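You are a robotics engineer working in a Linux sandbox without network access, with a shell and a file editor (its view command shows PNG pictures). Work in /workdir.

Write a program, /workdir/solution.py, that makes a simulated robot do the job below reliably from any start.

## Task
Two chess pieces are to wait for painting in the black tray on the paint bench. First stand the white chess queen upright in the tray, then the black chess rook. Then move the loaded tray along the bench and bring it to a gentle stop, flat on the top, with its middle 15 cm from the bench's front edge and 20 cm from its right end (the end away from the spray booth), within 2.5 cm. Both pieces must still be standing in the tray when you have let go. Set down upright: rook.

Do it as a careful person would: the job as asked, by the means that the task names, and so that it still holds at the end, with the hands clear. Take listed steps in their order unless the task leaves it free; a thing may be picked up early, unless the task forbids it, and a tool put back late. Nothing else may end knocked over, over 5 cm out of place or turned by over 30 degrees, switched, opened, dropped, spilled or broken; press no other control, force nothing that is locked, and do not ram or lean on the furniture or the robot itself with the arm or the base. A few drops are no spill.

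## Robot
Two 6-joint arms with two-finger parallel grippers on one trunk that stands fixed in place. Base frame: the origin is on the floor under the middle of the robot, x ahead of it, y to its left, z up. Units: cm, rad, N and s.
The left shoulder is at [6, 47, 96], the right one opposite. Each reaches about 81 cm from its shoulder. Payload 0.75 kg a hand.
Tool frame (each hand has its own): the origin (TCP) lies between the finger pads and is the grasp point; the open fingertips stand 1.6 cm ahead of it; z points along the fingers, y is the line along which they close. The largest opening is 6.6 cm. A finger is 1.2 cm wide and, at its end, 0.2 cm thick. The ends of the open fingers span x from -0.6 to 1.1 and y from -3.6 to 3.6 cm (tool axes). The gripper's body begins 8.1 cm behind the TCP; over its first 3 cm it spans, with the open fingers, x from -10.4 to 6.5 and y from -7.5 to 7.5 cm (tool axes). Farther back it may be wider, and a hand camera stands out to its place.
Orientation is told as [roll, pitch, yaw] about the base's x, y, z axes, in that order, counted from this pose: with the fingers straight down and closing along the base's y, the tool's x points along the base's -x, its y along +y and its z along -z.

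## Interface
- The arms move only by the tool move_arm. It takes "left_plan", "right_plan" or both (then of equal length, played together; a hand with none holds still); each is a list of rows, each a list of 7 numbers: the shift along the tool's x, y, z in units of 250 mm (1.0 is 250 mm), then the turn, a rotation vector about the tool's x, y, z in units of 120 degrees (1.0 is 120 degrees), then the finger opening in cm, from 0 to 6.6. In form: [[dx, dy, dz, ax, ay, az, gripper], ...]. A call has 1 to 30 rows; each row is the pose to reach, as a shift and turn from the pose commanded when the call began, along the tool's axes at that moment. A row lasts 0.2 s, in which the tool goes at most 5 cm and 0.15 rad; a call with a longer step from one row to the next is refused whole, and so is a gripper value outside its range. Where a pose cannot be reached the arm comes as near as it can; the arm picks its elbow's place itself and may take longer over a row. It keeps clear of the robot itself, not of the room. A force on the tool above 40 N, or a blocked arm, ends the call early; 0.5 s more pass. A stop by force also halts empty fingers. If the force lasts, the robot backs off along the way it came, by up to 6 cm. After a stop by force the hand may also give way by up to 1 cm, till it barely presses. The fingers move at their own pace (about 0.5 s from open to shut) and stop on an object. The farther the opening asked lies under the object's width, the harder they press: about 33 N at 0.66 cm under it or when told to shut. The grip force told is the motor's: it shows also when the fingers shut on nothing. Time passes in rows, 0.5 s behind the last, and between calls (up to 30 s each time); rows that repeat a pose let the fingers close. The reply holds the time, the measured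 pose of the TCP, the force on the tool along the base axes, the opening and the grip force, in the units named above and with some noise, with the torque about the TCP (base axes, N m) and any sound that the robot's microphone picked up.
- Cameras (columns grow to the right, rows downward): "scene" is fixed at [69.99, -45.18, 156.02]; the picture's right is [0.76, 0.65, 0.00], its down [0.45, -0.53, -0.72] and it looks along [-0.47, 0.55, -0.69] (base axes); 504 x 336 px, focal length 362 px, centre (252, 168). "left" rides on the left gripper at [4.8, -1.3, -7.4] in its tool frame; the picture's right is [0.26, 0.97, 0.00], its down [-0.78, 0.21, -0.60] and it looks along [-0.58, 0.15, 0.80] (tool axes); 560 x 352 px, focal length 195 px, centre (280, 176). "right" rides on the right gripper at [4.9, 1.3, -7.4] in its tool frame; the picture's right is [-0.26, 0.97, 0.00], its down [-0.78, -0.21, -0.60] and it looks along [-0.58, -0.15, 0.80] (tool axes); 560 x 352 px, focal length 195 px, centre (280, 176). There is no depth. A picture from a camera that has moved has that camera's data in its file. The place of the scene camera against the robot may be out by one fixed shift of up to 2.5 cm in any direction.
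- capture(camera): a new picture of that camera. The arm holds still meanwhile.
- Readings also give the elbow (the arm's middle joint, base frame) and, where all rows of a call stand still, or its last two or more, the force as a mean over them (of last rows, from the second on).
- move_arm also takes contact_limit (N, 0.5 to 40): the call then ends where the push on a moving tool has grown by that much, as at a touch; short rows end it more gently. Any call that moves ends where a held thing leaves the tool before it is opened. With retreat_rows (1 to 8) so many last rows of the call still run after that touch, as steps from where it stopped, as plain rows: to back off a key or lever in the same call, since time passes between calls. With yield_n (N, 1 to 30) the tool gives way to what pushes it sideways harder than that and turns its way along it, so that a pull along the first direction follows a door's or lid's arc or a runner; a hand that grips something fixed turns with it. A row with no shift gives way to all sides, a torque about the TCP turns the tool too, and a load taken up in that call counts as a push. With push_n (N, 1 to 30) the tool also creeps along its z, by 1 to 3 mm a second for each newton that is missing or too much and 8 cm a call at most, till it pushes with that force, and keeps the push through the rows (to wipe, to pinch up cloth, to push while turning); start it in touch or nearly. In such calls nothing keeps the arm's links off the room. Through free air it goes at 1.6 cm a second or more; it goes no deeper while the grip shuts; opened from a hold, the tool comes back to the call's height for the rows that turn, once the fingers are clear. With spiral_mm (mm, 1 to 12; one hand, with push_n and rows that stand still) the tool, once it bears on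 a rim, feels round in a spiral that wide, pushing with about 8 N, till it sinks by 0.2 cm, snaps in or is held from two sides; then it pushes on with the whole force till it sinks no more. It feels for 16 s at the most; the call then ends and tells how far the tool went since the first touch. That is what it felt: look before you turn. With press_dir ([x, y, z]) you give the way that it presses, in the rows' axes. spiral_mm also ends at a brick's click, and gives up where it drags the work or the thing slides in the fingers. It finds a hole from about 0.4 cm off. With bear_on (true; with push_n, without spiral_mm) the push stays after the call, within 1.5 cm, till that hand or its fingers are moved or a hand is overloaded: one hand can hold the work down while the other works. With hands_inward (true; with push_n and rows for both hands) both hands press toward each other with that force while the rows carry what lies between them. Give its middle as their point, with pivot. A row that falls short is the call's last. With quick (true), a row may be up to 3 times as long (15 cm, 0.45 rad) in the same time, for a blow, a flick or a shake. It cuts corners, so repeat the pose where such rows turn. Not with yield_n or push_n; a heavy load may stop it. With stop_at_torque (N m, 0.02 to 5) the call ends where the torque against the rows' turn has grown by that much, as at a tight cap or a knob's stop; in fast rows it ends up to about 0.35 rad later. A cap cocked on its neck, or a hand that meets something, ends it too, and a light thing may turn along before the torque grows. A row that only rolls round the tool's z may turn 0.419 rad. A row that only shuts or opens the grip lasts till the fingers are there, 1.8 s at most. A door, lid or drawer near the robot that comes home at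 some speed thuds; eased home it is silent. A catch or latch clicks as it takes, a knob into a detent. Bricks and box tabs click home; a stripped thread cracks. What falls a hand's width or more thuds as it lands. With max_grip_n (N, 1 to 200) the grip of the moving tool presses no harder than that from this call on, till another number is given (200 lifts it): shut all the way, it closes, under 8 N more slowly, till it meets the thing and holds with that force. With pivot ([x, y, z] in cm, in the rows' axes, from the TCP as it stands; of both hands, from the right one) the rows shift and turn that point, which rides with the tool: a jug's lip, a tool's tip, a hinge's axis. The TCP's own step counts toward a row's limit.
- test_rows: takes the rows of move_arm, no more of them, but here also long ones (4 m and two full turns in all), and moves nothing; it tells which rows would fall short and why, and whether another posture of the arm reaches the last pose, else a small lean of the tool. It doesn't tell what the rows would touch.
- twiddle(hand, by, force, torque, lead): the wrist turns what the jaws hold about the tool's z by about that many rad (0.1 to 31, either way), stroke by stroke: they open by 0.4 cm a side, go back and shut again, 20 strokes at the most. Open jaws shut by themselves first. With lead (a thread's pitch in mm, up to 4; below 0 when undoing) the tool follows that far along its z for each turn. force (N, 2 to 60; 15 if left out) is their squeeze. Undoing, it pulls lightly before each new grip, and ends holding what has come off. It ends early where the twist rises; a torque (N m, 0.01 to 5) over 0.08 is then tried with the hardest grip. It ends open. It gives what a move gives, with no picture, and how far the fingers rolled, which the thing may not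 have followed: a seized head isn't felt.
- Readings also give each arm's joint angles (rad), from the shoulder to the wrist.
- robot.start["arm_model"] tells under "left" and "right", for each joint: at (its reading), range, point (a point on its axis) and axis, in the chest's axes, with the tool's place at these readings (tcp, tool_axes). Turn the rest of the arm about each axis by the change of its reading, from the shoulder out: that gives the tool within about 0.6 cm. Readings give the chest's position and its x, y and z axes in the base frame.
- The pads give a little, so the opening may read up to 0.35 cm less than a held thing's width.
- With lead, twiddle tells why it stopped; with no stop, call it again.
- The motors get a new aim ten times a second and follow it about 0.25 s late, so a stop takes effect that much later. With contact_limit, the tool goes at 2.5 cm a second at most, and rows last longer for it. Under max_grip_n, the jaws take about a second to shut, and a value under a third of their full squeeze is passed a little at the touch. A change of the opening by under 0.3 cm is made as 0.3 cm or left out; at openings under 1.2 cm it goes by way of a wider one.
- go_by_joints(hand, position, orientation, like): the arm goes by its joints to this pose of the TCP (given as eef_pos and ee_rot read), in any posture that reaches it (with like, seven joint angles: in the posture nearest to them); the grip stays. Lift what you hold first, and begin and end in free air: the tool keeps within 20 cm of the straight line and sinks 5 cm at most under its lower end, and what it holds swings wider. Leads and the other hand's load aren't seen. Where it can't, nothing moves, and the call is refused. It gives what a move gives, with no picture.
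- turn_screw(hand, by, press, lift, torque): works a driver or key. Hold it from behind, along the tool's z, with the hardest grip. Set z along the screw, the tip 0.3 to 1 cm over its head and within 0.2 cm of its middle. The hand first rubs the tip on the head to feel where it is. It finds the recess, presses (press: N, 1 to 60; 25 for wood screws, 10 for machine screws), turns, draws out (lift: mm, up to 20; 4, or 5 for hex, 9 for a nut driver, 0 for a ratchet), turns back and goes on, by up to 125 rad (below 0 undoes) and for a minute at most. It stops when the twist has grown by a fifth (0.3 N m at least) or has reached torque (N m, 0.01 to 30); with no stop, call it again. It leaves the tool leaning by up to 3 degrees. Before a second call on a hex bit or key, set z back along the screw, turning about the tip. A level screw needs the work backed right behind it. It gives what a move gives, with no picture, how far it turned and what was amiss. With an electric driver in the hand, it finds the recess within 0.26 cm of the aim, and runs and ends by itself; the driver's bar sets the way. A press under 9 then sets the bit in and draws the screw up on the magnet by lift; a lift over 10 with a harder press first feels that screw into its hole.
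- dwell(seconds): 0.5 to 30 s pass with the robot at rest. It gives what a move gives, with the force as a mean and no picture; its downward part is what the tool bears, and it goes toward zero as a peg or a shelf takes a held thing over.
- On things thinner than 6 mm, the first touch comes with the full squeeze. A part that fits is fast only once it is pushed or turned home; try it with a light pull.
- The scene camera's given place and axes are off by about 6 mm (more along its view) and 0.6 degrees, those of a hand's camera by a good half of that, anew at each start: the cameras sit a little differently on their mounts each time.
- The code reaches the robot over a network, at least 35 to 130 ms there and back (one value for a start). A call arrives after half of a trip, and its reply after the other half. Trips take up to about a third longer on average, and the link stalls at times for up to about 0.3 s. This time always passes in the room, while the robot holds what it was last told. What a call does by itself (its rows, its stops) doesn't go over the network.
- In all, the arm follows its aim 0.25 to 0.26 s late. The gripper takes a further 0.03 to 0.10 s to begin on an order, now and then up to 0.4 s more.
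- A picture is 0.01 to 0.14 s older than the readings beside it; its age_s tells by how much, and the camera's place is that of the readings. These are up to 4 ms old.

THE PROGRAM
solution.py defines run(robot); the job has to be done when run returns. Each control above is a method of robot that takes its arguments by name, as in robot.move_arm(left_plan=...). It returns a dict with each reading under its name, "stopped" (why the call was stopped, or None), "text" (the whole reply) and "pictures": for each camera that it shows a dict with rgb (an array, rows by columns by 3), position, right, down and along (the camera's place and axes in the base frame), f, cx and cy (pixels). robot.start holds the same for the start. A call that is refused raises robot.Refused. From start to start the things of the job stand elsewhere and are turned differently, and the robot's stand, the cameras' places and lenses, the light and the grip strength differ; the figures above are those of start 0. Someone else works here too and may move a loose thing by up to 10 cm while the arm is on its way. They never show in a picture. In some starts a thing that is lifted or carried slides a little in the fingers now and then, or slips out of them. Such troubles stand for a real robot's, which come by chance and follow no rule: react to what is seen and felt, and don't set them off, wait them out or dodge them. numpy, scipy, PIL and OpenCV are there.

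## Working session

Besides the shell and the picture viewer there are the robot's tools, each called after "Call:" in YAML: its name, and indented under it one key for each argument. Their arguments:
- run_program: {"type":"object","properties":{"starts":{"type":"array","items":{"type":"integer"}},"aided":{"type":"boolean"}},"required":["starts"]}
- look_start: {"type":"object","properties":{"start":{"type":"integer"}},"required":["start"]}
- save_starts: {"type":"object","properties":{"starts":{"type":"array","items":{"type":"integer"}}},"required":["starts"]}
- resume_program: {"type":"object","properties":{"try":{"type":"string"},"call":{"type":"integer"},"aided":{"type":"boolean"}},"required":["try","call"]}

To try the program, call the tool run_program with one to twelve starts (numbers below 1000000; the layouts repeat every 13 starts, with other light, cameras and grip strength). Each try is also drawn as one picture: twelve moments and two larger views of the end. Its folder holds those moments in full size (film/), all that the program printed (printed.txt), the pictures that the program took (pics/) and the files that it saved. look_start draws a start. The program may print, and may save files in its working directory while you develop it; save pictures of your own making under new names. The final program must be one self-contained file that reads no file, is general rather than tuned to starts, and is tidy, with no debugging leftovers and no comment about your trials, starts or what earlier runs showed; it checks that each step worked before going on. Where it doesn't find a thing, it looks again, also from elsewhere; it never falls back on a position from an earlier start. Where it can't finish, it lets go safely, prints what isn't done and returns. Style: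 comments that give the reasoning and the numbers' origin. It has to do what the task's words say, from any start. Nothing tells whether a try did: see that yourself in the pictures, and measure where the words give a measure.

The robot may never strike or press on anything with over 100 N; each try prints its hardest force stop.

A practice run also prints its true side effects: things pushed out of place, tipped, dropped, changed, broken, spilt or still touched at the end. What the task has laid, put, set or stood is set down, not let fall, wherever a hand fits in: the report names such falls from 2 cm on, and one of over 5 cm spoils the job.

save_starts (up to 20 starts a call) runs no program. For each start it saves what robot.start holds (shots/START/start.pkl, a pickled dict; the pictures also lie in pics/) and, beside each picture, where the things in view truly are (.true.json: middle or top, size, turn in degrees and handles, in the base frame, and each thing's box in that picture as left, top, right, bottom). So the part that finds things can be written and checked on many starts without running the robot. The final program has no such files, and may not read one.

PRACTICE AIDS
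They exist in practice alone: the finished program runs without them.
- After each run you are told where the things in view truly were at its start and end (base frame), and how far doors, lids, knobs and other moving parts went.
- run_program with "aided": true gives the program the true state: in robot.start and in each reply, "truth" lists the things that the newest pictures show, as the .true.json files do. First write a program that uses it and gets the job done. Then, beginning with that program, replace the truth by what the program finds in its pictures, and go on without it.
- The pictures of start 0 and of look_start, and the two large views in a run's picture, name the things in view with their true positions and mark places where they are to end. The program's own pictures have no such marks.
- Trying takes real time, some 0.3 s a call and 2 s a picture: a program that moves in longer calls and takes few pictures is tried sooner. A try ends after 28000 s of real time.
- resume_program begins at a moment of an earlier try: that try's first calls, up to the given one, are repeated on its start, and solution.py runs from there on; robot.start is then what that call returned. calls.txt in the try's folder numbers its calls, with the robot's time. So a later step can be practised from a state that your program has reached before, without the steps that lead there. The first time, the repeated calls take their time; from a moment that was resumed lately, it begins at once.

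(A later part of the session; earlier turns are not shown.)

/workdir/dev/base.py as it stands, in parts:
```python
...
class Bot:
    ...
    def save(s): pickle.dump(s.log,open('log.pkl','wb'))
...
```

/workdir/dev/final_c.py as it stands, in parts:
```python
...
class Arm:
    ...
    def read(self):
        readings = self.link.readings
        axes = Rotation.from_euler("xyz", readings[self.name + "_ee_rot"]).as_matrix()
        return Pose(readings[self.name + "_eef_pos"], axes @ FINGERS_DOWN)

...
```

Call:
run_program:
  starts: [400,401,402,403,404,405,406,407,408,409,410,411]

```text
start 400: the program ran to its end; ended at 205 s after 95 calls; force stops 0; side effects: none; picture: runs/033_start400/film.png
truly, at the start (base frame, cm): printed queen middle [45.2, -3.1, 92.9], turned 69.0 degrees; vat top [50.8, 16.5, 90.4], turned 90.0 degrees; printed rook middle [52.6, 3.6, 92.3], turned -6.0 degrees; resin vat middle [50.8, 16.5, 91.5], turned 90.0 degrees; paint bench front top top [38.5, 12.5, 90.0], turned -90.0 degrees; printed mount middle [52.0, -19.5, 91.0], turned 90.0 degrees; sponge middle [57.0, -10.0, 91.6]; paint bench second drawer middle [45.0, 7.3, 76.8], slid to 0.0 (shut 0.0, open 36.0)
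truly, at the end (base frame, cm): printed queen middle [39.9, -7.8, 93.3], turned 68.0 degrees; vat top [40.0, -5.0, 90.4], turned 89.0 degrees; printed rook middle [40.2, -2.5, 92.7], turned -22.0 degrees; resin vat middle [40.0, -5.0, 91.5], turned 89.0 degrees; paint bench front top top [38.5, 12.5, 90.0], turned -90.0 degrees; printed mount middle [52.0, -19.5, 91.0], turned 90.0 degrees
truly, parts that move: paint bench second drawer slides from 0 (shut) to 360 (open) mm: 0 at the start, 0 to 0 on the way, 0 at the end; spray cleaner trigger turns from 0 (shut) to 20 (open) degrees: -0 at the start, -0 to -0 on the way, -0 at the end
Done.

start 401: the program ran to its end; ended at 352 s after 157 calls; force stops 0; side effects: none; picture: runs/033_start401/film.png
truly, at the start (base frame, cm): printed queen middle [40.1, -2.9, 92.9], turned -21.0 degrees; vat top [57.1, 13.7, 90.4], turned 90.0 degrees; printed rook middle [45.7, -5.7, 92.3], turned 76.0 degrees; resin vat middle [57.1, 13.7, 91.5], turned 90.0 degrees; paint bench front top top [43.5, 12.5, 90.0], turned -90.0 degrees; printed mount middle [56.1, -19.5, 91.0], turned 90.0 degrees; sponge middle [62.0, -10.0, 91.6]; paint bench second drawer middle [50.0, 7.3, 76.8], slid to 0.0 (shut 0.0, open 36.0)
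truly, at the end (base frame, cm): printed queen middle [45.6, -7.2, 93.3], turned 136.0 degrees; vat top [44.9, -4.6, 90.4], turned 93.0 degrees; printed rook middle [45.3, -1.9, 92.7], turned 96.0 degrees; resin vat middle [44.9, -4.6, 91.5], turned 93.0 degrees; paint bench front top top [43.5, 12.5, 90.0], turned -90.0 degrees; printed mount middle [56.1, -19.5, 91.0], turned 90.0 degrees
truly, parts that move: paint bench second drawer slides from 0 (shut) to 360 (open) mm: 0 at the start, 0 to 0 on the way, 0 at the end; spray cleaner trigger turns from 0 (shut) to 20 (open) degrees: -0 at the start, -0 to -0 on the way, -0 at the end
Setback: the left arm was stopped: stopped in row 15 (left hand): the held thing left the tool; the commanded pose is now the measured one.
Done.

start 402: the program ran to its end; ended at 313 s after 143 calls; force stops 0; side effects: none; picture: runs/033_start402/film.png
truly, at the start (base frame, cm): printed queen middle [57.7, 13.5, 92.9], turned 116.0 degrees; vat top [41.2, 20.6, 90.4], turned 90.0 degrees; printed rook middle [46.5, -15.7, 92.3], turned 3.0 degrees; resin vat middle [41.2, 20.6, 91.5], turned 90.0 degrees; paint bench front top top [43.5, 17.5, 90.0], turned -90.0 degrees; printed mount middle [56.1, -14.5, 91.0], turned 90.0 degrees; spray booth power switch middle [59.9, 62.0, 120.9], turned to -11.0 degrees (shut -11.0, open 11.0); sponge middle [62.0, -5.0, 91.6]
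truly, at the end (base frame, cm): printed queen middle [43.9, -3.2, 93.3], turned 97.0 degrees; vat top [44.5, -0.5, 90.4], turned 89.0 degrees; printed rook middle [44.6, 2.1, 92.7], turned 60.0 degrees; resin vat middle [44.5, -0.5, 91.5], turned 89.0 degrees; paint bench front top top [43.5, 17.5, 90.0], turned -90.0 degrees; printed mount middle [56.1, -14.5, 91.0], turned 90.0 degrees
truly, parts that move: spray booth power switch turns from -11 (shut) to 11 (open) degrees: -11 at the start, -11 to -11 on the way, -11 at the end; paint bench first drawer slides from 0 (shut) to 360 (open) mm: 0 at the start, 0 to 0 on the way, 0 at the end; paint bench second drawer slides from 0 (shut) to 360 (open) mm: 0 at the start, 0 to 0 on the way, 0 at the end; spray cleaner trigger turns from 0 (shut) to 20 (open) degrees: -0 at the start, -0 to -0 on the way, -0 at the end
Setback: the rook is not where it was.
Done.

start 403: the program ran to its end; ended at 200 s after 93 calls; force stops 0; side effects: none; picture: runs/033_start403/film.png
truly, at the start (base frame, cm): printed queen middle [25.6, 10.1, 92.9], turned -157.0 degrees; vat top [45.9, 12.9, 90.4], turned 90.0 degrees; printed rook middle [42.1, -10.7, 92.3], turned 168.0 degrees; resin vat middle [45.9, 12.9, 91.5], turned 90.0 degrees; paint bench front top top [38.5, 12.5, 90.0], turned -90.0 degrees; printed mount middle [40.5, -19.5, 91.0], turned 90.0 degrees; sponge middle [57.0, -10.0, 91.6]; paint bench second drawer middle [45.0, 7.3, 76.8], slid to 0.0 (shut 0.0, open 36.0)
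truly, at the end (base frame, cm): printed queen middle [40.7, -7.6, 93.3], turned -139.0 degrees; vat top [40.0, -4.9, 90.4], turned 91.0 degrees; printed rook middle [40.4, -2.0, 92.7], turned -175.0 degrees; resin vat middle [40.0, -4.9, 91.5], turned 91.0 degrees; paint bench front top top [38.5, 12.5, 90.0], turned -90.0 degrees; printed mount middle [40.5, -19.5, 91.0], turned 90.0 degrees; spray booth power switch middle [54.9, 57.0, 120.9], turned to -11.0 degrees (shut -11.0, open 11.0)
truly, parts that move: paint bench second drawer slides from 0 (shut) to 360 (open) mm: 0 at the start, 0 to 0 on the way, 0 at the end; spray booth power switch turns from -11 (shut) to 11 (open) degrees: -11 at the start, -11 to -11 on the way, -11 at the end; spray cleaner trigger turns from 0 (shut) to 20 (open) degrees: -0 at the start, -0 to -0 on the way, -0 at the end
Done.

start 404: the program ran to its end; ended at 310 s after 140 calls; force stops 0; side effects: none; picture: runs/033_start404/film.png
truly, at the start (base frame, cm): printed queen middle [53.9, 1.7, 92.9], turned 86.0 degrees; vat top [48.9, 18.6, 90.4], turned 90.0 degrees; printed rook middle [49.7, -12.8, 92.3], turned 139.0 degrees; resin vat middle [48.9, 18.6, 91.5], turned 90.0 degrees; paint bench front top top [43.5, 12.5, 90.0], turned -90.0 degrees; printed mount middle [55.0, -19.5, 91.0], turned 90.0 degrees; sponge middle [62.0, -10.0, 91.6]; paint bench second drawer middle [50.0, 7.3, 76.8], slid to 0.0 (shut 0.0, open 36.0)
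truly, at the end (base frame, cm): printed queen middle [44.7, -7.4, 93.3], turned 101.0 degrees; vat top [44.5, -4.8, 90.4], turned 89.0 degrees; printed rook middle [44.9, -1.7, 92.7], turned 155.0 degrees; resin vat middle [44.5, -4.8, 91.5], turned 89.0 degrees; paint bench front top top [43.5, 12.5, 90.0], turned -90.0 degrees; printed mount middle [55.0, -19.5, 91.0], turned 90.0 degrees
truly, parts that move: paint bench second drawer slides from 0 (shut) to 360 (open) mm: 0 at the start, 0 to 0 on the way, 0 at the end; spray cleaner trigger turns from 0 (shut) to 20 (open) degrees: -0 at the start, -0 to -0 on the way, -0 at the end
Setback: the rook is not where it was.
Done.

start 405: the program ran to its end; ended at 230 s after 98 calls; force stops 0; side effects: none; picture: runs/033_start405/film.png
truly, at the start (base frame, cm): printed queen middle [33.5, -6.6, 92.9], turned -172.0 degrees; vat top [34.5, 23.3, 90.4], turned 90.0 degrees; printed rook middle [36.8, -13.1, 92.3], turned -138.0 degrees; resin vat middle [34.5, 23.3, 91.5], turned 90.0 degrees; paint bench front top top [38.5, 7.5, 90.0], turned -90.0 degrees; printed mount middle [48.3, -24.5, 91.0], turned 90.0 degrees; sponge middle [57.0, -15.0, 91.6]; paint bench second drawer middle [45.0, 2.3, 76.8], slid to 0.0 (shut 0.0, open 36.0)
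truly, at the end (base frame, cm): printed queen middle [38.3, -12.2, 93.3], turned -168.0 degrees; vat top [39.1, -9.8, 90.4], turned 86.0 degrees; printed rook middle [39.1, -6.6, 92.7], turned -144.0 degrees; resin vat middle [39.1, -9.8, 91.5], turned 86.0 degrees; paint bench front top top [38.5, 7.5, 90.0], turned -90.0 degrees; printed mount middle [48.3, -24.5, 91.0], turned 90.0 degrees; sponge middle [57.0, -15.0, 91.6]
truly, parts that move: paint bench second drawer slides from 0 (shut) to 360 (open) mm: 0 at the start, 0 to 0 on the way, 0 at the end; spray cleaner trigger turns from 0 (shut) to 20 (open) degrees: -0 at the start, -0 to -0 on the way, -0 at the end; paint bench first drawer slides from 0 (shut) to 360 (open) mm: 0 at the start, 0 to 0 on the way, 0 at the end
Done.

start 406: the program ran to its end; ended at 209 s after 97 calls; force stops 0; side effects: none; picture: runs/033_start406/film.png
truly, at the start (base frame, cm): printed queen middle [41.1, -1.9, 92.9], turned -42.0 degrees; vat top [48.2, 10.3, 90.4], turned 90.0 degrees; printed rook middle [41.6, -8.3, 92.3], turned -168.0 degrees; resin vat middle [48.2, 10.3, 91.5], turned 90.0 degrees; paint bench front top top [43.5, 12.5, 90.0], turned -90.0 degrees; printed mount middle [55.0, -19.5, 91.0], turned 90.0 degrees; sponge middle [62.0, -10.0, 91.6]; paint bench second drawer middle [50.0, 7.3, 76.8], slid to 0.0 (shut 0.0, open 36.0)
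truly, at the end (base frame, cm): printed queen middle [45.1, -7.1, 93.3], turned -15.0 degrees; vat top [44.9, -4.8, 90.4], turned 89.0 degrees; printed rook middle [45.3, -2.1, 92.7], turned 175.0 degrees; resin vat middle [44.9, -4.8, 91.5], turned 89.0 degrees; paint bench front top top [43.5, 12.5, 90.0], turned -90.0 degrees; printed mount middle [55.0, -19.5, 91.0], turned 90.0 degrees
truly, parts that move: paint bench second drawer slides from 0 (shut) to 360 (open) mm: 0 at the start, 0 to 0 on the way, 0 at the end; spray cleaner trigger turns from 0 (shut) to 20 (open) degrees: -0 at the start, -0 to -0 on the way, -0 at the end
Done.

start 407: the program ran to its end; ended at 369 s after 169 calls; force stops 0; side effects: none; picture: runs/033_start407/film.png
truly, at the start (base frame, cm): printed queen middle [50.4, -11.2, 92.9], turned 128.0 degrees; vat top [49.6, 12.4, 90.4], turned 90.0 degrees; printed rook middle [63.0, -6.3, 92.3], turned 163.0 degrees; resin vat middle [49.6, 12.4, 91.5], turned 90.0 degrees; paint bench front top top [48.5, 7.5, 90.0], turned -90.0 degrees; paint bench second drawer middle [55.0, 2.3, 76.8], slid to 0.0 (shut 0.0, open 36.0)
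truly, at the end (base frame, cm): printed queen middle [49.1, -11.6, 93.3], turned 134.0 degrees; vat top [49.0, -9.5, 90.4], turned 85.0 degrees; printed rook middle [49.7, -6.4, 92.7], turned 168.0 degrees; resin vat middle [49.0, -9.5, 91.5], turned 85.0 degrees; paint bench front top top [48.5, 7.5, 90.0], turned -90.0 degrees; printed mount middle [60.2, -24.5, 91.0], turned 90.0 degrees
truly, parts that move: paint bench second drawer slides from 0 (shut) to 360 (open) mm: 0 at the start, 0 to 0 on the way, 0 at the end; spray booth power switch turns from -11 (shut) to 11 (open) degrees: -11 at the start, -11 to -11 on the way, -11 at the end; spray cleaner trigger turns from 0 (shut) to 20 (open) degrees: -0 at the start, -0 to -0 on the way, -0 at the end
Setback: the rook is not where it was.
Done.

start 408: the program ran to its end; ended at 205 s after 94 calls; force stops 0; side effects: none; picture: runs/033_start408/film.png
truly, at the start (base frame, cm): printed queen middle [48.4, 9.4, 92.9], turned -46.0 degrees; vat top [38.4, 18.6, 90.4], turned 90.0 degrees; printed rook middle [41.8, 1.8, 92.3], turned 151.0 degrees; resin vat middle [38.4, 18.6, 91.5], turned 90.0 degrees; paint bench front top top [38.5, 17.5, 90.0], turned -90.0 degrees; printed mount middle [52.4, -14.5, 91.0], turned 90.0 degrees; sponge middle [57.0, -5.0, 91.6]; paint bench second drawer middle [45.0, 12.3, 76.8], slid to 0.0 (shut 0.0, open 36.0)
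truly, at the end (base frame, cm): printed queen middle [39.4, -2.6, 93.3], turned -51.0 degrees; vat top [39.3, 0.2, 90.4], turned 88.0 degrees; printed rook middle [39.4, 3.4, 92.7], turned 150.0 degrees; resin vat middle [39.3, 0.2, 91.5], turned 88.0 degrees; paint bench front top top [38.5, 17.5, 90.0], turned -90.0 degrees; printed mount middle [52.4, -14.5, 91.0], turned 90.0 degrees; spray booth power switch middle [54.9, 62.0, 120.9], turned to -11.0 degrees (shut -11.0, open 11.0)
truly, parts that move: paint bench second drawer slides from 0 (shut) to 360 (open) mm: 0 at the start, 0 to 0 on the way, 0 at the end; spray booth power switch turns from -11 (shut) to 11 (open) degrees: -11 at the start, -11 to -11 on the way, -11 at the end; spray cleaner trigger turns from 0 (shut) to 20 (open) degrees: -0 at the start, -0 to -0 on the way, -0 at the end
Done.

start 409: the program ran to its end; ended at 213 s after 92 calls; force stops 0; side effects: none; picture: runs/033_start409/film.png
truly, at the start (base frame, cm): printed queen middle [46.5, 1.0, 92.9], turned -115.0 degrees; vat top [35.9, 32.6, 90.4], turned 90.0 degrees; printed rook middle [41.6, 0.7, 92.3], turned 82.0 degrees; resin vat middle [35.9, 32.6, 91.5], turned 90.0 degrees; paint bench front top top [38.5, 17.5, 90.0], turned -90.0 degrees; paint bench second drawer middle [45.0, 12.3, 76.8], slid to 0.0 (shut 0.0, open 36.0); sponge middle [57.0, -5.0, 91.6]; printed mount middle [50.5, -14.5, 91.0], turned 90.0 degrees
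truly, at the end (base frame, cm): printed queen middle [38.7, -2.1, 93.3], turned -136.0 degrees; vat top [38.8, 0.2, 90.4], turned 87.0 degrees; printed rook middle [38.9, 3.5, 92.7], turned 94.0 degrees; resin vat middle [38.8, 0.2, 91.5], turned 87.0 degrees; paint bench front top top [38.5, 17.5, 90.0], turned -90.0 degrees; printed mount middle [50.5, -14.5, 91.0], turned 90.0 degrees
truly, parts that move: paint bench second drawer slides from 0 (shut) to 360 (open) mm: 0 at the start, 0 to 0 on the way, 0 at the end; spray cleaner trigger turns from 0 (shut) to 20 (open) degrees: -0 at the start, -0 to -0 on the way, -0 at the end; paint bench first drawer slides from 0 (shut) to 360 (open) mm: 0 at the start, 0 to 0 on the way, 0 at the end
Done.

start 410: the program ran to its end; ended at 270 s after 118 calls; force stops 0; side effects: none; picture: runs/033_start410/film.png
truly, at the start (base frame, cm): printed queen middle [51.1, 6.6, 92.9], turned 75.0 degrees; vat top [39.9, 34.1, 90.4], turned 90.0 degrees; printed rook middle [43.7, -16.0, 92.3], turned 48.0 degrees; resin vat middle [39.9, 34.1, 91.5], turned 90.0 degrees; paint bench front top top [38.5, 17.5, 90.0], turned -90.0 degrees; printed mount middle [50.3, -14.5, 91.0], turned 90.0 degrees; sponge middle [57.0, -5.0, 91.6]; paint bench second drawer middle [45.0, 12.3, 76.8], slid to 0.0 (shut 0.0, open 36.0)
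truly, at the end (base frame, cm): printed queen middle [38.3, -2.1, 93.3], turned 90.0 degrees; vat top [38.8, -0.2, 90.4], turned 88.0 degrees; printed rook middle [39.0, 3.6, 92.7], turned 71.0 degrees; resin vat middle [38.8, -0.2, 91.5], turned 88.0 degrees; paint bench front top top [38.5, 17.5, 90.0], turned -90.0 degrees; printed mount middle [50.3, -14.5, 91.0], turned 90.0 degrees
truly, parts that move: paint bench second drawer slides from 0 (shut) to 360 (open) mm: 0 at the start, 0 to 0 on the way, 0 at the end; spray cleaner trigger turns from 0 (shut) to 20 (open) degrees: -0 at the start, -0 to -0 on the way, -0 at the end
Done.

start 411: the program ran to its end; ended at 200 s after 89 calls; force stops 0; side effects: none; picture: runs/033_start411/film.png
truly, at the start (base frame, cm): printed queen middle [37.2, -3.0, 92.9], turned 116.0 degrees; vat top [55.4, 13.9, 90.4], turned 90.0 degrees; printed rook middle [35.9, 1.8, 92.3], turned 131.0 degrees; resin vat middle [55.4, 13.9, 91.5], turned 90.0 degrees; paint bench front top top [48.5, 12.5, 90.0], turned -90.0 degrees; printed mount middle [48.7, -19.5, 91.0], turned 90.0 degrees; sponge middle [67.0, -10.0, 91.6]; paint bench second drawer middle [55.0, 7.3, 76.8], slid to 0.0 (shut 0.0, open 36.0)
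truly, at the end (base frame, cm): printed queen middle [50.4, -7.3, 93.3], turned 146.0 degrees; vat top [49.8, -4.6, 90.4], turned 89.0 degrees; printed rook middle [50.1, -1.5, 92.7], turned 148.0 degrees; resin vat middle [49.8, -4.6, 91.5], turned 89.0 degrees; paint bench front top top [48.5, 12.5, 90.0], turned -90.0 degrees; printed mount middle [48.7, -19.5, 91.0], turned 90.0 degrees
truly, parts that move: paint bench second drawer slides from 0 (shut) to 360 (open) mm: 0 at the start, 0 to 0 on the way, 0 at the end; spray cleaner trigger turns from 0 (shut) to 20 (open) degrees: -0 at the start, -0 to -0 on the way, -0 at the end
Done.
```

View /workdir/runs/033_start401/film.png

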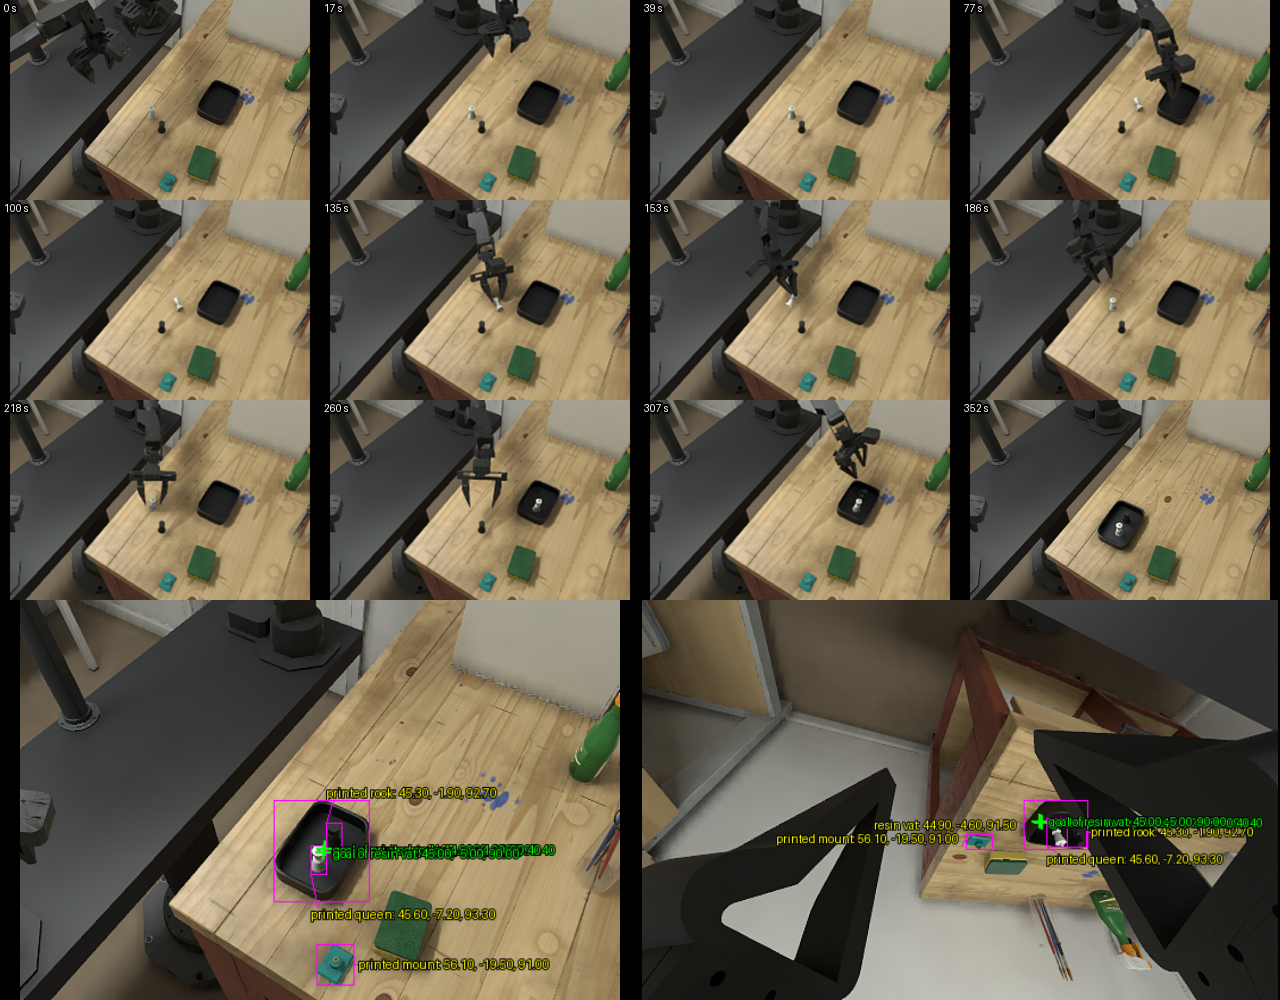

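Call:
run_program:
  starts: [412,413,414,415,416,417,418,419,420,421,422,423]

```text
start 412: the program ran to its end; ended at 353 s after 147 calls; force stops 0; side effects: none; picture: runs/034_start412/film.png
truly, at the start (base frame, cm): printed queen middle [42.6, -2.3, 92.9], turned -33.0 degrees; vat top [35.2, 17.2, 90.4], turned 90.0 degrees; printed rook middle [36.5, -6.7, 92.3], turned -69.0 degrees; resin vat middle [35.2, 17.2, 91.5], turned 90.0 degrees; paint bench front top top [38.5, 12.5, 90.0], turned -90.0 degrees; printed mount middle [48.3, -19.5, 91.0], turned 90.0 degrees; sponge middle [57.0, -10.0, 91.6]; paint bench second drawer middle [45.0, 7.3, 76.8], slid to 0.0 (shut 0.0, open 36.0)
truly, at the end (base frame, cm): printed queen middle [38.8, -7.7, 93.3], turned -21.0 degrees; vat top [39.1, -5.3, 90.4], turned 88.0 degrees; printed rook middle [39.2, -2.7, 92.7], turned 124.0 degrees; resin vat middle [39.1, -5.3, 91.5], turned 88.0 degrees; paint bench front top top [38.5, 12.5, 90.0], turned -90.0 degrees; printed mount middle [48.3, -19.5, 91.0], turned 90.0 degrees
truly, parts that move: paint bench second drawer slides from 0 (shut) to 360 (open) mm: 0 at the start, 0 to 0 on the way, 0 at the end; spray cleaner trigger turns from 0 (shut) to 20 (open) degrees: -0 at the start, -0 to -0 on the way, -0 at the end
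Done.

start 413: the program ran to its end; ended at 200 s after 93 calls; force stops 0; side effects: none; picture: runs/034_start413/film.png
truly, at the start (base frame, cm): printed queen middle [45.2, -3.1, 92.9], turned 69.0 degrees; vat top [50.8, 16.5, 90.4], turned 90.0 degrees; printed rook middle [52.6, 3.6, 92.3], turned -6.0 degrees; resin vat middle [50.8, 16.5, 91.5], turned 90.0 degrees; paint bench front top top [38.5, 12.5, 90.0], turned -90.0 degrees; printed mount middle [52.0, -19.5, 91.0], turned 90.0 degrees; sponge middle [57.0, -10.0, 91.6]; paint bench second drawer middle [45.0, 7.3, 76.8], slid to 0.0 (shut 0.0, open 36.0)
truly, at the end (base frame, cm): printed queen middle [40.3, -7.6, 93.3], turned 68.0 degrees; vat top [40.1, -4.9, 90.4], turned 89.0 degrees; printed rook middle [40.2, -2.5, 92.7], turned -37.0 degrees; resin vat middle [40.1, -4.9, 91.5], turned 89.0 degrees; paint bench front top top [38.5, 12.5, 90.0], turned -90.0 degrees; printed mount middle [52.0, -19.5, 91.0], turned 90.0 degrees
truly, parts that move: paint bench second drawer slides from 0 (shut) to 360 (open) mm: 0 at the start, 0 to 0 on the way, 0 at the end; spray cleaner trigger turns from 0 (shut) to 20 (open) degrees: -0 at the start, -0 to -0 on the way, -0 at the end
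Done.

start 414: the program ran to its end; ended at 237 s after 112 calls; force stops 0; side effects: none; picture: runs/034_start414/film.png
truly, at the start (base frame, cm): printed queen middle [40.1, -2.9, 92.9], turned -21.0 degrees; vat top [57.1, 13.7, 90.4], turned 90.0 degrees; printed rook middle [45.7, -5.7, 92.3], turned 76.0 degrees; resin vat middle [57.1, 13.7, 91.5], turned 90.0 degrees; paint bench front top top [43.5, 12.5, 90.0], turned -90.0 degrees; printed mount middle [56.1, -19.5, 91.0], turned 90.0 degrees; sponge middle [62.0, -10.0, 91.6]; paint bench second drawer middle [50.0, 7.3, 76.8], slid to 0.0 (shut 0.0, open 36.0)
truly, at the end (base frame, cm): printed queen middle [44.9, -7.7, 93.3], turned 12.0 degrees; vat top [44.3, -5.0, 90.4], turned 91.0 degrees; printed rook middle [44.3, -2.0, 92.7], turned 92.0 degrees; resin vat middle [44.3, -5.0, 91.5], turned 91.0 degrees; paint bench front top top [43.5, 12.5, 90.0], turned -90.0 degrees; printed mount middle [56.1, -19.5, 91.0], turned 90.0 degrees
truly, parts that move: paint bench second drawer slides from 0 (shut) to 360 (open) mm: 0 at the start, 0 to 0 on the way, 0 at the end; spray cleaner trigger turns from 0 (shut) to 20 (open) degrees: -0 at the start, -0 to -0 on the way, -0 at the end
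Done.

start 415: the program ran to its end; ended at 261 s after 118 calls; force stops 0; side effects: none; picture: runs/034_start415/film.png
truly, at the start (base frame, cm): printed queen middle [57.7, 13.5, 92.9], turned 116.0 degrees; vat top [41.2, 20.6, 90.4], turned 90.0 degrees; printed rook middle [46.5, -15.7, 92.3], turned 3.0 degrees; resin vat middle [41.2, 20.6, 91.5], turned 90.0 degrees; paint bench front top top [43.5, 17.5, 90.0], turned -90.0 degrees; spray booth power switch middle [59.9, 62.0, 120.9], turned to -11.0 degrees (shut -11.0, open 11.0); printed mount middle [56.1, -14.5, 91.0], turned 90.0 degrees; spray booth middle [64.0, 78.0, 105.2], turned -90.0 degrees; paint bench first drawer middle [50.0, 72.8, 76.8], slid to 0.0 (shut 0.0, open 36.0); sponge middle [62.0, -5.0, 91.6]
truly, at the end (base frame, cm): printed queen middle [44.4, -3.1, 93.3], turned 98.0 degrees; vat top [44.8, -0.3, 90.4], turned 89.0 degrees; printed rook middle [44.7, 2.3, 92.7], turned 14.0 degrees; resin vat middle [44.8, -0.3, 91.5], turned 89.0 degrees; paint bench front top top [43.5, 17.5, 90.0], turned -90.0 degrees; printed mount middle [56.1, -14.5, 91.0], turned 90.0 degrees
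truly, parts that move: spray booth power switch turns from -11 (shut) to 11 (open) degrees: -11 at the start, -11 to -11 on the way, -11 at the end; paint bench first drawer slides from 0 (shut) to 360 (open) mm: 0 at the start, 0 to 0 on the way, 0 at the end; paint bench second drawer slides from 0 (shut) to 360 (open) mm: 0 at the start, 0 to 0 on the way, 0 at the end; spray cleaner trigger turns from 0 (shut) to 20 (open) degrees: -0 at the start, -0 to -0 on the way, -0 at the end
Done.

start 416: the program ran to its end; ended at 211 s after 95 calls; force stops 0; side effects: none; picture: runs/034_start416/film.png
truly, at the start (base frame, cm): printed queen middle [25.6, 10.1, 92.9], turned -157.0 degrees; vat top [45.9, 12.9, 90.4], turned 90.0 degrees; printed rook middle [42.1, -10.7, 92.3], turned 168.0 degrees; resin vat middle [45.9, 12.9, 91.5], turned 90.0 degrees; paint bench front top top [38.5, 12.5, 90.0], turned -90.0 degrees; printed mount middle [40.5, -19.5, 91.0], turned 90.0 degrees; sponge middle [57.0, -10.0, 91.6]; paint bench second drawer middle [45.0, 7.3, 76.8], slid to 0.0 (shut 0.0, open 36.0)
truly, at the end (base frame, cm): printed queen middle [40.6, -8.1, 93.3], turned -141.0 degrees; vat top [40.1, -4.9, 90.4], turned 91.0 degrees; printed rook middle [40.2, -2.0, 92.7], turned -177.0 degrees; resin vat middle [40.1, -4.9, 91.5], turned 91.0 degrees; paint bench front top top [38.5, 12.5, 90.0], turned -90.0 degrees; printed mount middle [40.5, -19.5, 91.0], turned 90.0 degrees
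truly, parts that move: paint bench second drawer slides from 0 (shut) to 360 (open) mm: 0 at the start, 0 to 0 on the way, 0 at the end; spray cleaner trigger turns from 0 (shut) to 20 (open) degrees: -0 at the start, -0 to -0 on the way, -0 at the end
Done.

start 417: the program ran to its end; ended at 274 s after 118 calls; force stops 0; side effects: none; picture: runs/034_start417/film.png
truly, at the start (base frame, cm): printed queen middle [53.9, 1.7, 92.9], turned 86.0 degrees; vat top [48.9, 18.6, 90.4], turned 90.0 degrees; printed rook middle [49.7, -12.8, 92.3], turned 139.0 degrees; resin vat middle [48.9, 18.6, 91.5], turned 90.0 degrees; paint bench front top top [43.5, 12.5, 90.0], turned -90.0 degrees; printed mount middle [55.0, -19.5, 91.0], turned 90.0 degrees; sponge middle [62.0, -10.0, 91.6]; paint bench second drawer middle [50.0, 7.3, 76.8], slid to 0.0 (shut 0.0, open 36.0)
truly, at the end (base frame, cm): printed queen middle [44.6, -7.6, 93.3], turned 101.0 degrees; vat top [44.3, -5.0, 90.4], turned 89.0 degrees; printed rook middle [44.6, -2.2, 92.7], turned 153.0 degrees; resin vat middle [44.3, -5.0, 91.5], turned 89.0 degrees; paint bench front top top [43.5, 12.5, 90.0], turned -90.0 degrees; printed mount middle [55.0, -19.5, 91.0], turned 90.0 degrees; spray booth power switch middle [59.9, 57.0, 120.9], turned to -11.0 degrees (shut -11.0, open 11.0)
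truly, parts that move: paint bench second drawer slides from 0 (shut) to 360 (open) mm: 0 at the start, 0 to 0 on the way, 0 at the end; spray booth power switch turns from -11 (shut) to 11 (open) degrees: -11 at the start, -11 to -11 on the way, -11 at the end; spray cleaner trigger turns from 0 (shut) to 20 (open) degrees: -0 at the start, -0 to -0 on the way, -0 at the end
Done.

start 418: the program ran to its end; ended at 270 s after 119 calls; force stops 0; side effects: none; picture: runs/034_start418/film.png
truly, at the start (base frame, cm): printed queen middle [33.5, -6.6, 92.9], turned -172.0 degrees; vat top [34.5, 23.3, 90.4], turned 90.0 degrees; printed rook middle [36.8, -13.1, 92.3], turned -138.0 degrees; resin vat middle [34.5, 23.3, 91.5], turned 90.0 degrees; paint bench front top top [38.5, 7.5, 90.0], turned -90.0 degrees; printed mount middle [48.3, -24.5, 91.0], turned 90.0 degrees; sponge middle [57.0, -15.0, 91.6]; paint bench second drawer middle [45.0, 2.3, 76.8], slid to 0.0 (shut 0.0, open 36.0)
truly, at the end (base frame, cm): printed queen middle [38.8, -12.0, 93.3], turned -164.0 degrees; vat top [39.4, -9.8, 90.4], turned 88.0 degrees; printed rook middle [39.5, -6.8, 92.7], turned -137.0 degrees; resin vat middle [39.4, -9.8, 91.5], turned 88.0 degrees; paint bench front top top [38.5, 7.5, 90.0], turned -90.0 degrees; printed mount middle [48.3, -24.5, 91.0], turned 90.0 degrees; sponge middle [57.0, -15.0, 91.6]
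truly, parts that move: paint bench second drawer slides from 0 (shut) to 360 (open) mm: 0 at the start, 0 to 0 on the way, 0 at the end; spray cleaner trigger turns from 0 (shut) to 20 (open) degrees: -0 at the start, -0 to -0 on the way, -0 at the end; paint bench first drawer slides from 0 (shut) to 360 (open) mm: 0 at the start, 0 to 0 on the way, 0 at the end
Setback: the rook is not where it was.
Done.

start 419: the program ran to its end; ended at 206 s after 96 calls; force stops 0; side effects: none; picture: runs/034_start419/film.png
truly, at the start (base frame, cm): printed queen middle [41.1, -1.9, 92.9], turned -42.0 degrees; vat top [48.2, 10.3, 90.4], turned 90.0 degrees; printed rook middle [41.6, -8.3, 92.3], turned -168.0 degrees; resin vat middle [48.2, 10.3, 91.5], turned 90.0 degrees; paint bench front top top [43.5, 12.5, 90.0], turned -90.0 degrees; printed mount middle [55.0, -19.5, 91.0], turned 90.0 degrees; sponge middle [62.0, -10.0, 91.6]; paint bench second drawer middle [50.0, 7.3, 76.8], slid to 0.0 (shut 0.0, open 36.0)
truly, at the end (base frame, cm): printed queen middle [44.9, -7.3, 93.3], turned -28.0 degrees; vat top [44.6, -4.7, 90.4], turned 90.0 degrees; printed rook middle [45.0, -2.0, 92.7], turned -167.0 degrees; resin vat middle [44.6, -4.7, 91.5], turned 90.0 degrees; paint bench front top top [43.5, 12.5, 90.0], turned -90.0 degrees; printed mount middle [55.0, -19.5, 91.0], turned 90.0 degrees
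truly, parts that move: paint bench second drawer slides from 0 (shut) to 360 (open) mm: 0 at the start, 0 to 0 on the way, 0 at the end; spray cleaner trigger turns from 0 (shut) to 20 (open) degrees: -0 at the start, -0 to -0 on the way, -0 at the end
Done.

start 420: the program ran to its end; ended at 316 s after 145 calls; force stops 0; side effects: none; picture: runs/034_start420/film.png
truly, at the start (base frame, cm): printed queen middle [50.4, -11.2, 92.9], turned 128.0 degrees; vat top [49.6, 12.4, 90.4], turned 90.0 degrees; printed rook middle [63.0, -6.3, 92.3], turned 163.0 degrees; resin vat middle [49.6, 12.4, 91.5], turned 90.0 degrees; paint bench front top top [48.5, 7.5, 90.0], turned -90.0 degrees; paint bench second drawer middle [55.0, 2.3, 76.8], slid to 0.0 (shut 0.0, open 36.0)
truly, at the end (base frame, cm): printed queen middle [49.0, -11.8, 93.3], turned 137.0 degrees; vat top [49.1, -9.3, 90.4], turned 86.0 degrees; printed rook middle [49.4, -6.2, 92.7], turned 159.0 degrees; resin vat middle [49.1, -9.3, 91.5], turned 86.0 degrees; paint bench front top top [48.5, 7.5, 90.0], turned -90.0 degrees; printed mount middle [60.2, -24.5, 91.0], turned 90.0 degrees
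truly, parts that move: paint bench second drawer slides from 0 (shut) to 360 (open) mm: 0 at the start, 0 to 0 on the way, 0 at the end; spray cleaner trigger turns from 0 (shut) to 20 (open) degrees: -0 at the start, -0 to -0 on the way, -0 at the end
Done.

start 421: the program ran to its end; ended at 207 s after 95 calls; force stops 0; side effects: none; picture: runs/034_start421/film.png
truly, at the start (base frame, cm): printed queen middle [48.4, 9.4, 92.9], turned -46.0 degrees; vat top [38.4, 18.6, 90.4], turned 90.0 degrees; printed rook middle [41.8, 1.8, 92.3], turned 151.0 degrees; resin vat middle [38.4, 18.6, 91.5], turned 90.0 degrees; paint bench front top top [38.5, 17.5, 90.0], turned -90.0 degrees; printed mount middle [52.4, -14.5, 91.0], turned 90.0 degrees; sponge middle [57.0, -5.0, 91.6]; paint bench second drawer middle [45.0, 12.3, 76.8], slid to 0.0 (shut 0.0, open 36.0)
truly, at the end (base frame, cm): printed queen middle [39.2, -2.7, 93.3], turned -51.0 degrees; vat top [39.1, 0.1, 90.4], turned 87.0 degrees; printed rook middle [39.5, 3.1, 92.7], turned 145.0 degrees; resin vat middle [39.1, 0.1, 91.5], turned 87.0 degrees; paint bench front top top [38.5, 17.5, 90.0], turned -90.0 degrees; printed mount middle [52.4, -14.5, 91.0], turned 90.0 degrees; spray booth power switch middle [54.9, 62.0, 120.9], turned to -11.0 degrees (shut -11.0, open 11.0)
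truly, parts that move: paint bench second drawer slides from 0 (shut) to 360 (open) mm: 0 at the start, 0 to 0 on the way, 0 at the end; spray booth power switch turns from -11 (shut) to 11 (open) degrees: -11 at the start, -11 to -11 on the way, -11 at the end; spray cleaner trigger turns from 0 (shut) to 20 (open) degrees: -0 at the start, -0 to -0 on the way, -0 at the end
Done.

start 422: the program ran to its end; ended at 206 s after 92 calls; force stops 0; side effects: none; picture: runs/034_start422/film.png
truly, at the start (base frame, cm): printed queen middle [46.5, 1.0, 92.9], turned -115.0 degrees; vat top [35.9, 32.6, 90.4], turned 90.0 degrees; printed rook middle [41.6, 0.7, 92.3], turned 82.0 degrees; resin vat middle [35.9, 32.6, 91.5], turned 90.0 degrees; paint bench front top top [38.5, 17.5, 90.0], turned -90.0 degrees; paint bench second drawer middle [45.0, 12.3, 76.8], slid to 0.0 (shut 0.0, open 36.0); sponge middle [57.0, -5.0, 91.6]; printed mount middle [50.5, -14.5, 91.0], turned 90.0 degrees
truly, at the end (base frame, cm): printed queen middle [39.2, -2.3, 93.3], turned -139.0 degrees; vat top [39.2, 0.2, 90.4], turned 87.0 degrees; printed rook middle [39.7, 3.5, 92.7], turned 95.0 degrees; resin vat middle [39.2, 0.2, 91.5], turned 87.0 degrees; paint bench front top top [38.5, 17.5, 90.0], turned -90.0 degrees; printed mount middle [50.5, -14.5, 91.0], turned 90.0 degrees
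truly, parts that move: paint bench second drawer slides from 0 (shut) to 360 (open) mm: 0 at the start, 0 to 0 on the way, 0 at the end; spray cleaner trigger turns from 0 (shut) to 20 (open) degrees: -0 at the start, -0 to -0 on the way, -0 at the end; paint bench first drawer slides from 0 (shut) to 360 (open) mm: 0 at the start, 0 to 0 on the way, 0 at the end
Done.

start 423: the program ran to its end; ended at 340 s after 160 calls; force stops 0; side effects: none; picture: runs/034_start423/film.png
truly, at the start (base frame, cm): printed queen middle [51.1, 6.6, 92.9], turned 75.0 degrees; vat top [39.9, 34.1, 90.4], turned 90.0 degrees; printed rook middle [43.7, -16.0, 92.3], turned 48.0 degrees; resin vat middle [39.9, 34.1, 91.5], turned 90.0 degrees; paint bench front top top [38.5, 17.5, 90.0], turned -90.0 degrees; printed mount middle [50.3, -14.5, 91.0], turned 90.0 degrees; sponge middle [57.0, -5.0, 91.6]; paint bench second drawer middle [45.0, 12.3, 76.8], slid to 0.0 (shut 0.0, open 36.0)
truly, at the end (base frame, cm): printed queen middle [38.8, -2.3, 93.3], turned 86.0 degrees; vat top [39.0, -0.3, 90.4], turned 89.0 degrees; printed rook middle [39.3, 3.0, 92.7], turned 70.0 degrees; resin vat middle [39.0, -0.3, 91.5], turned 89.0 degrees; paint bench front top top [38.5, 17.5, 90.0], turned -90.0 degrees; printed mount middle [50.3, -14.5, 91.0], turned 90.0 degrees; spray booth power switch middle [54.9, 62.0, 120.9], turned to -11.0 degrees (shut -11.0, open 11.0)
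truly, parts that move: paint bench second drawer slides from 0 (shut) to 360 (open) mm: 0 at the start, 0 to 0 on the way, 0 at the end; spray booth power switch turns from -11 (shut) to 11 (open) degrees: -11 at the start, -11 to -11 on the way, -11 at the end; spray cleaner trigger turns from 0 (shut) to 20 (open) degrees: -0 at the start, -0 to -0 on the way, -0 at the end
Setback: the rook is not where it was.
Done.
```

View /workdir/runs/034_start412/film.png

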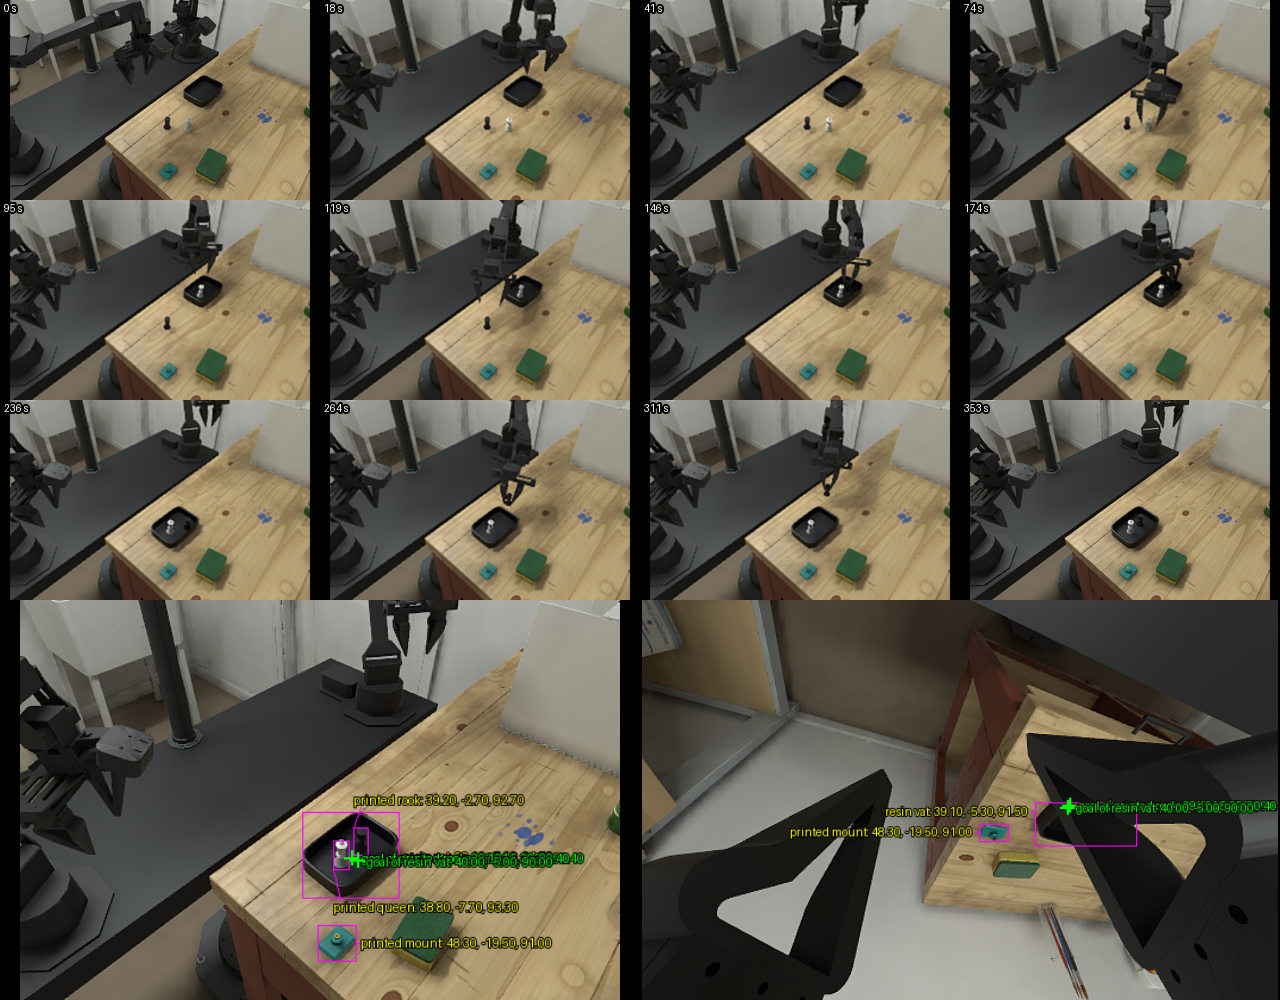

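```bash
cd /workdir; md5sum solution.py dev/final_c.py; python -c "import ast;ast.parse(open('solution.py').read());print('ok')"; ls runs/034_start412; cat runs/034_start412/printed.txt; echo; for d in runs/033_* runs/034_*; do echo "== $d"; cat $d/printed.txt | head -20; done
```

```text
3cec0391fdf0fdf23dc6006269145a0b  solution.py
3cec0391fdf0fdf23dc6006269145a0b  dev/final_c.py
ok
calls.txt
film
film.png
pics
printed.txt
solution.py
Done.

== runs/033_start400
Done.
== runs/033_start401
Setback: the left arm was stopped: stopped in row 15 (left hand): the held thing left the tool; the commanded pose is now the measured one.
Done.
== runs/033_start402
Setback: the rook is not where it was.
Done.
== runs/033_start403
Done.
== runs/033_start404
Setback: the rook is not where it was.
Done.
== runs/033_start405
Done.
== runs/033_start406
Done.
== runs/033_start407
Setback: the rook is not where it was.
Done.
== runs/033_start408
Done.
== runs/033_start409
Done.
== runs/033_start410
Done.
== runs/033_start411
Done.
== runs/034_start412
Done.
== runs/034_start413
Done.
== runs/034_start414
Done.
== runs/034_start415
Done.
== runs/034_start416
Done.
== runs/034_start417
Done.
== runs/034_start418
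Setback: the rook is not where it was.
Done.
== runs/034_start419
Done.
== runs/034_start420
Done.
== runs/034_start421
Done.
== runs/034_start422
Done.
== runs/034_start423
Setback: the rook is not where it was.
Done.
```

```bash
cd /workdir; ls runs/034_start412/film; ls runs/034_start412/pics | grep png | tr '\n' ' '; echo; cut -c1-150 runs/034_start412/calls.txt | sed -n 60,150p; for d in runs/033_* runs/034_*; do echo "$d $(wc -l < $d/calls.txt)"; done
```

```text
00_0s.png
01_18s.png
02_41s.png
03_74s.png
04_95s.png
05_119s.png
06_146s.png
07_174s.png
08_236s.png
09_264s.png
10_311s.png
11_353s.png
000_left.png 000_right.png 000_scene.png 010_left.png 012_left.png 015_left.png 017_left.png 021_right.png 023_right.png 026_right.png 028_right.png 034_left.png 038_left.png 043_left.png 052_left.png 056_left.png 059_left.png 061_left.png 065_left.png 067_left.png 075_left.png 083_left.png 087_left.png 089_left.png 092_left.png 095_left.png 105_left.png 110_right.png 112_right.png 114_right.png 119_left.png 134_left.png 140_left.png 144_left.png 146_left.png 149_left.png 152_left.png 154_left.png 159_left.png 165_left.png 169_right.png 171_right.png 173_right.png 
60 138.7 s move_arm
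61 141.2 s move_arm
62 143.6 s move_arm
63 146.0 s move_arm
64 147.9 s move_arm
65 149.9 s move_arm
66 150.1 s capture
67 154.0 s move_arm
68 155.5 s move_arm
69 155.6 s capture
70 160.4 s move_arm
71 160.5 s capture
72 165.5 s move_arm
73 165.6 s capture
74 169.2 s move_arm
75 171.6 s move_arm
76 171.8 s capture
77 174.5 s move_arm
78 175.5 s move_arm
79 177.6 s move_arm
80 182.5 s move_arm
81 184.9 s move_arm
82 186.3 s move_arm
83 188.4 s move_arm
84 188.5 s capture
85 190.0 s move_arm
86 194.3 s move_arm
87 198.3 s move_arm
88 198.5 s capture
89 203.2 s move_arm
90 203.4 s capture
91 208.3 s move_arm
92 208.5 s capture
93 236.4 s move_arm
94 241.0 s move_arm
95 243.1 s move_arm
96 243.2 s capture
97 245.4 s move_arm
98 247.8 s move_arm
99 250.2 s move_arm
100 251.9 s move_arm
101 253.3 s move_arm
102 254.3 s move_arm
103 255.4 s move_arm
104 256.4 s move_arm
105 257.7 s move_arm
106 263.8 s move_arm
107 269.8 s move_arm
108 271.0 s move_arm
109 271.1 s capture
110 272.9 s move_arm
111 275.3 s move_arm
112 276.7 s move_arm
113 278.8 s move_arm
114 278.9 s capture
115 280.3 s move_arm
116 284.4 s move_arm
117 285.9 s move_arm
118 286.0 s capture
119 290.4 s move_arm
120 290.6 s capture
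121 295.3 s move_arm
122 295.4 s capture
123 301.6 s move_arm
124 303.7 s move_arm
125 303.8 s capture
126 306.4 s move_arm
127 306.6 s capture
128 309.2 s move_arm
129 311.3 s move_arm
130 314.0 s move_arm
131 314.1 s capture
132 316.0 s move_arm
133 318.4 s move_arm
134 320.9 s move_arm
135 322.3 s move_arm
136 324.4 s move_arm
137 324.5 s capture
138 329.2 s move_arm
139 333.4 s move_arm
140 333.5 s capture
141 338.3 s move_arm
142 338.4 s capture
143 343.4 s move_arm
144 343.5 s capture
145 350.3 s move_arm
146 351.4 s move_arm
147 352.6 s move_arm
runs/033_start400 95
runs/033_start401 157
runs/033_start402 143
runs/033_start403 93
runs/033_start404 140
runs/033_start405 98
runs/033_start406 97
runs/033_start407 169
runs/033_start408 94
runs/033_start409 92
runs/033_start410 118
runs/033_start411 89
runs/034_start412 147
runs/034_start413 93
runs/034_start414 112
runs/034_start415 118
runs/034_start416 95
runs/034_start417 118
runs/034_start418 119
runs/034_start419 96
runs/034_start420 145
runs/034_start421 95
runs/034_start422 92
runs/034_start423 160
```

```bash
cd /workdir; mkdir -p dev/chk; python - <<'E'
from PIL import Image
import glob
d='runs/034_start412/'
fs=[d+'film/07_174s.png',d+'film/08_236s.png',d+'pics/110_right.png',d+'pics/119_left.png',d+'pics/105_left.png',d+'pics/089_left.png']
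W=Image.new('RGB',(1680,704))
for i,f in enumerate(fs):
    im=Image.open(f).convert('RGB'); print(f,im.size)
    im=im.resize((560,352))
    W.paste(im,((i%3)*560,(i//3)*352))
W.save('dev/chk/412.png')
E
```

```text
runs/034_start412/film/07_174s.png (640, 400)
runs/034_start412/film/08_236s.png (640, 400)
runs/034_start412/pics/110_right.png (560, 352)
runs/034_start412/pics/119_left.png (560, 352)
runs/034_start412/pics/105_left.png (560, 352)
runs/034_start412/pics/089_left.png (560, 352)
```

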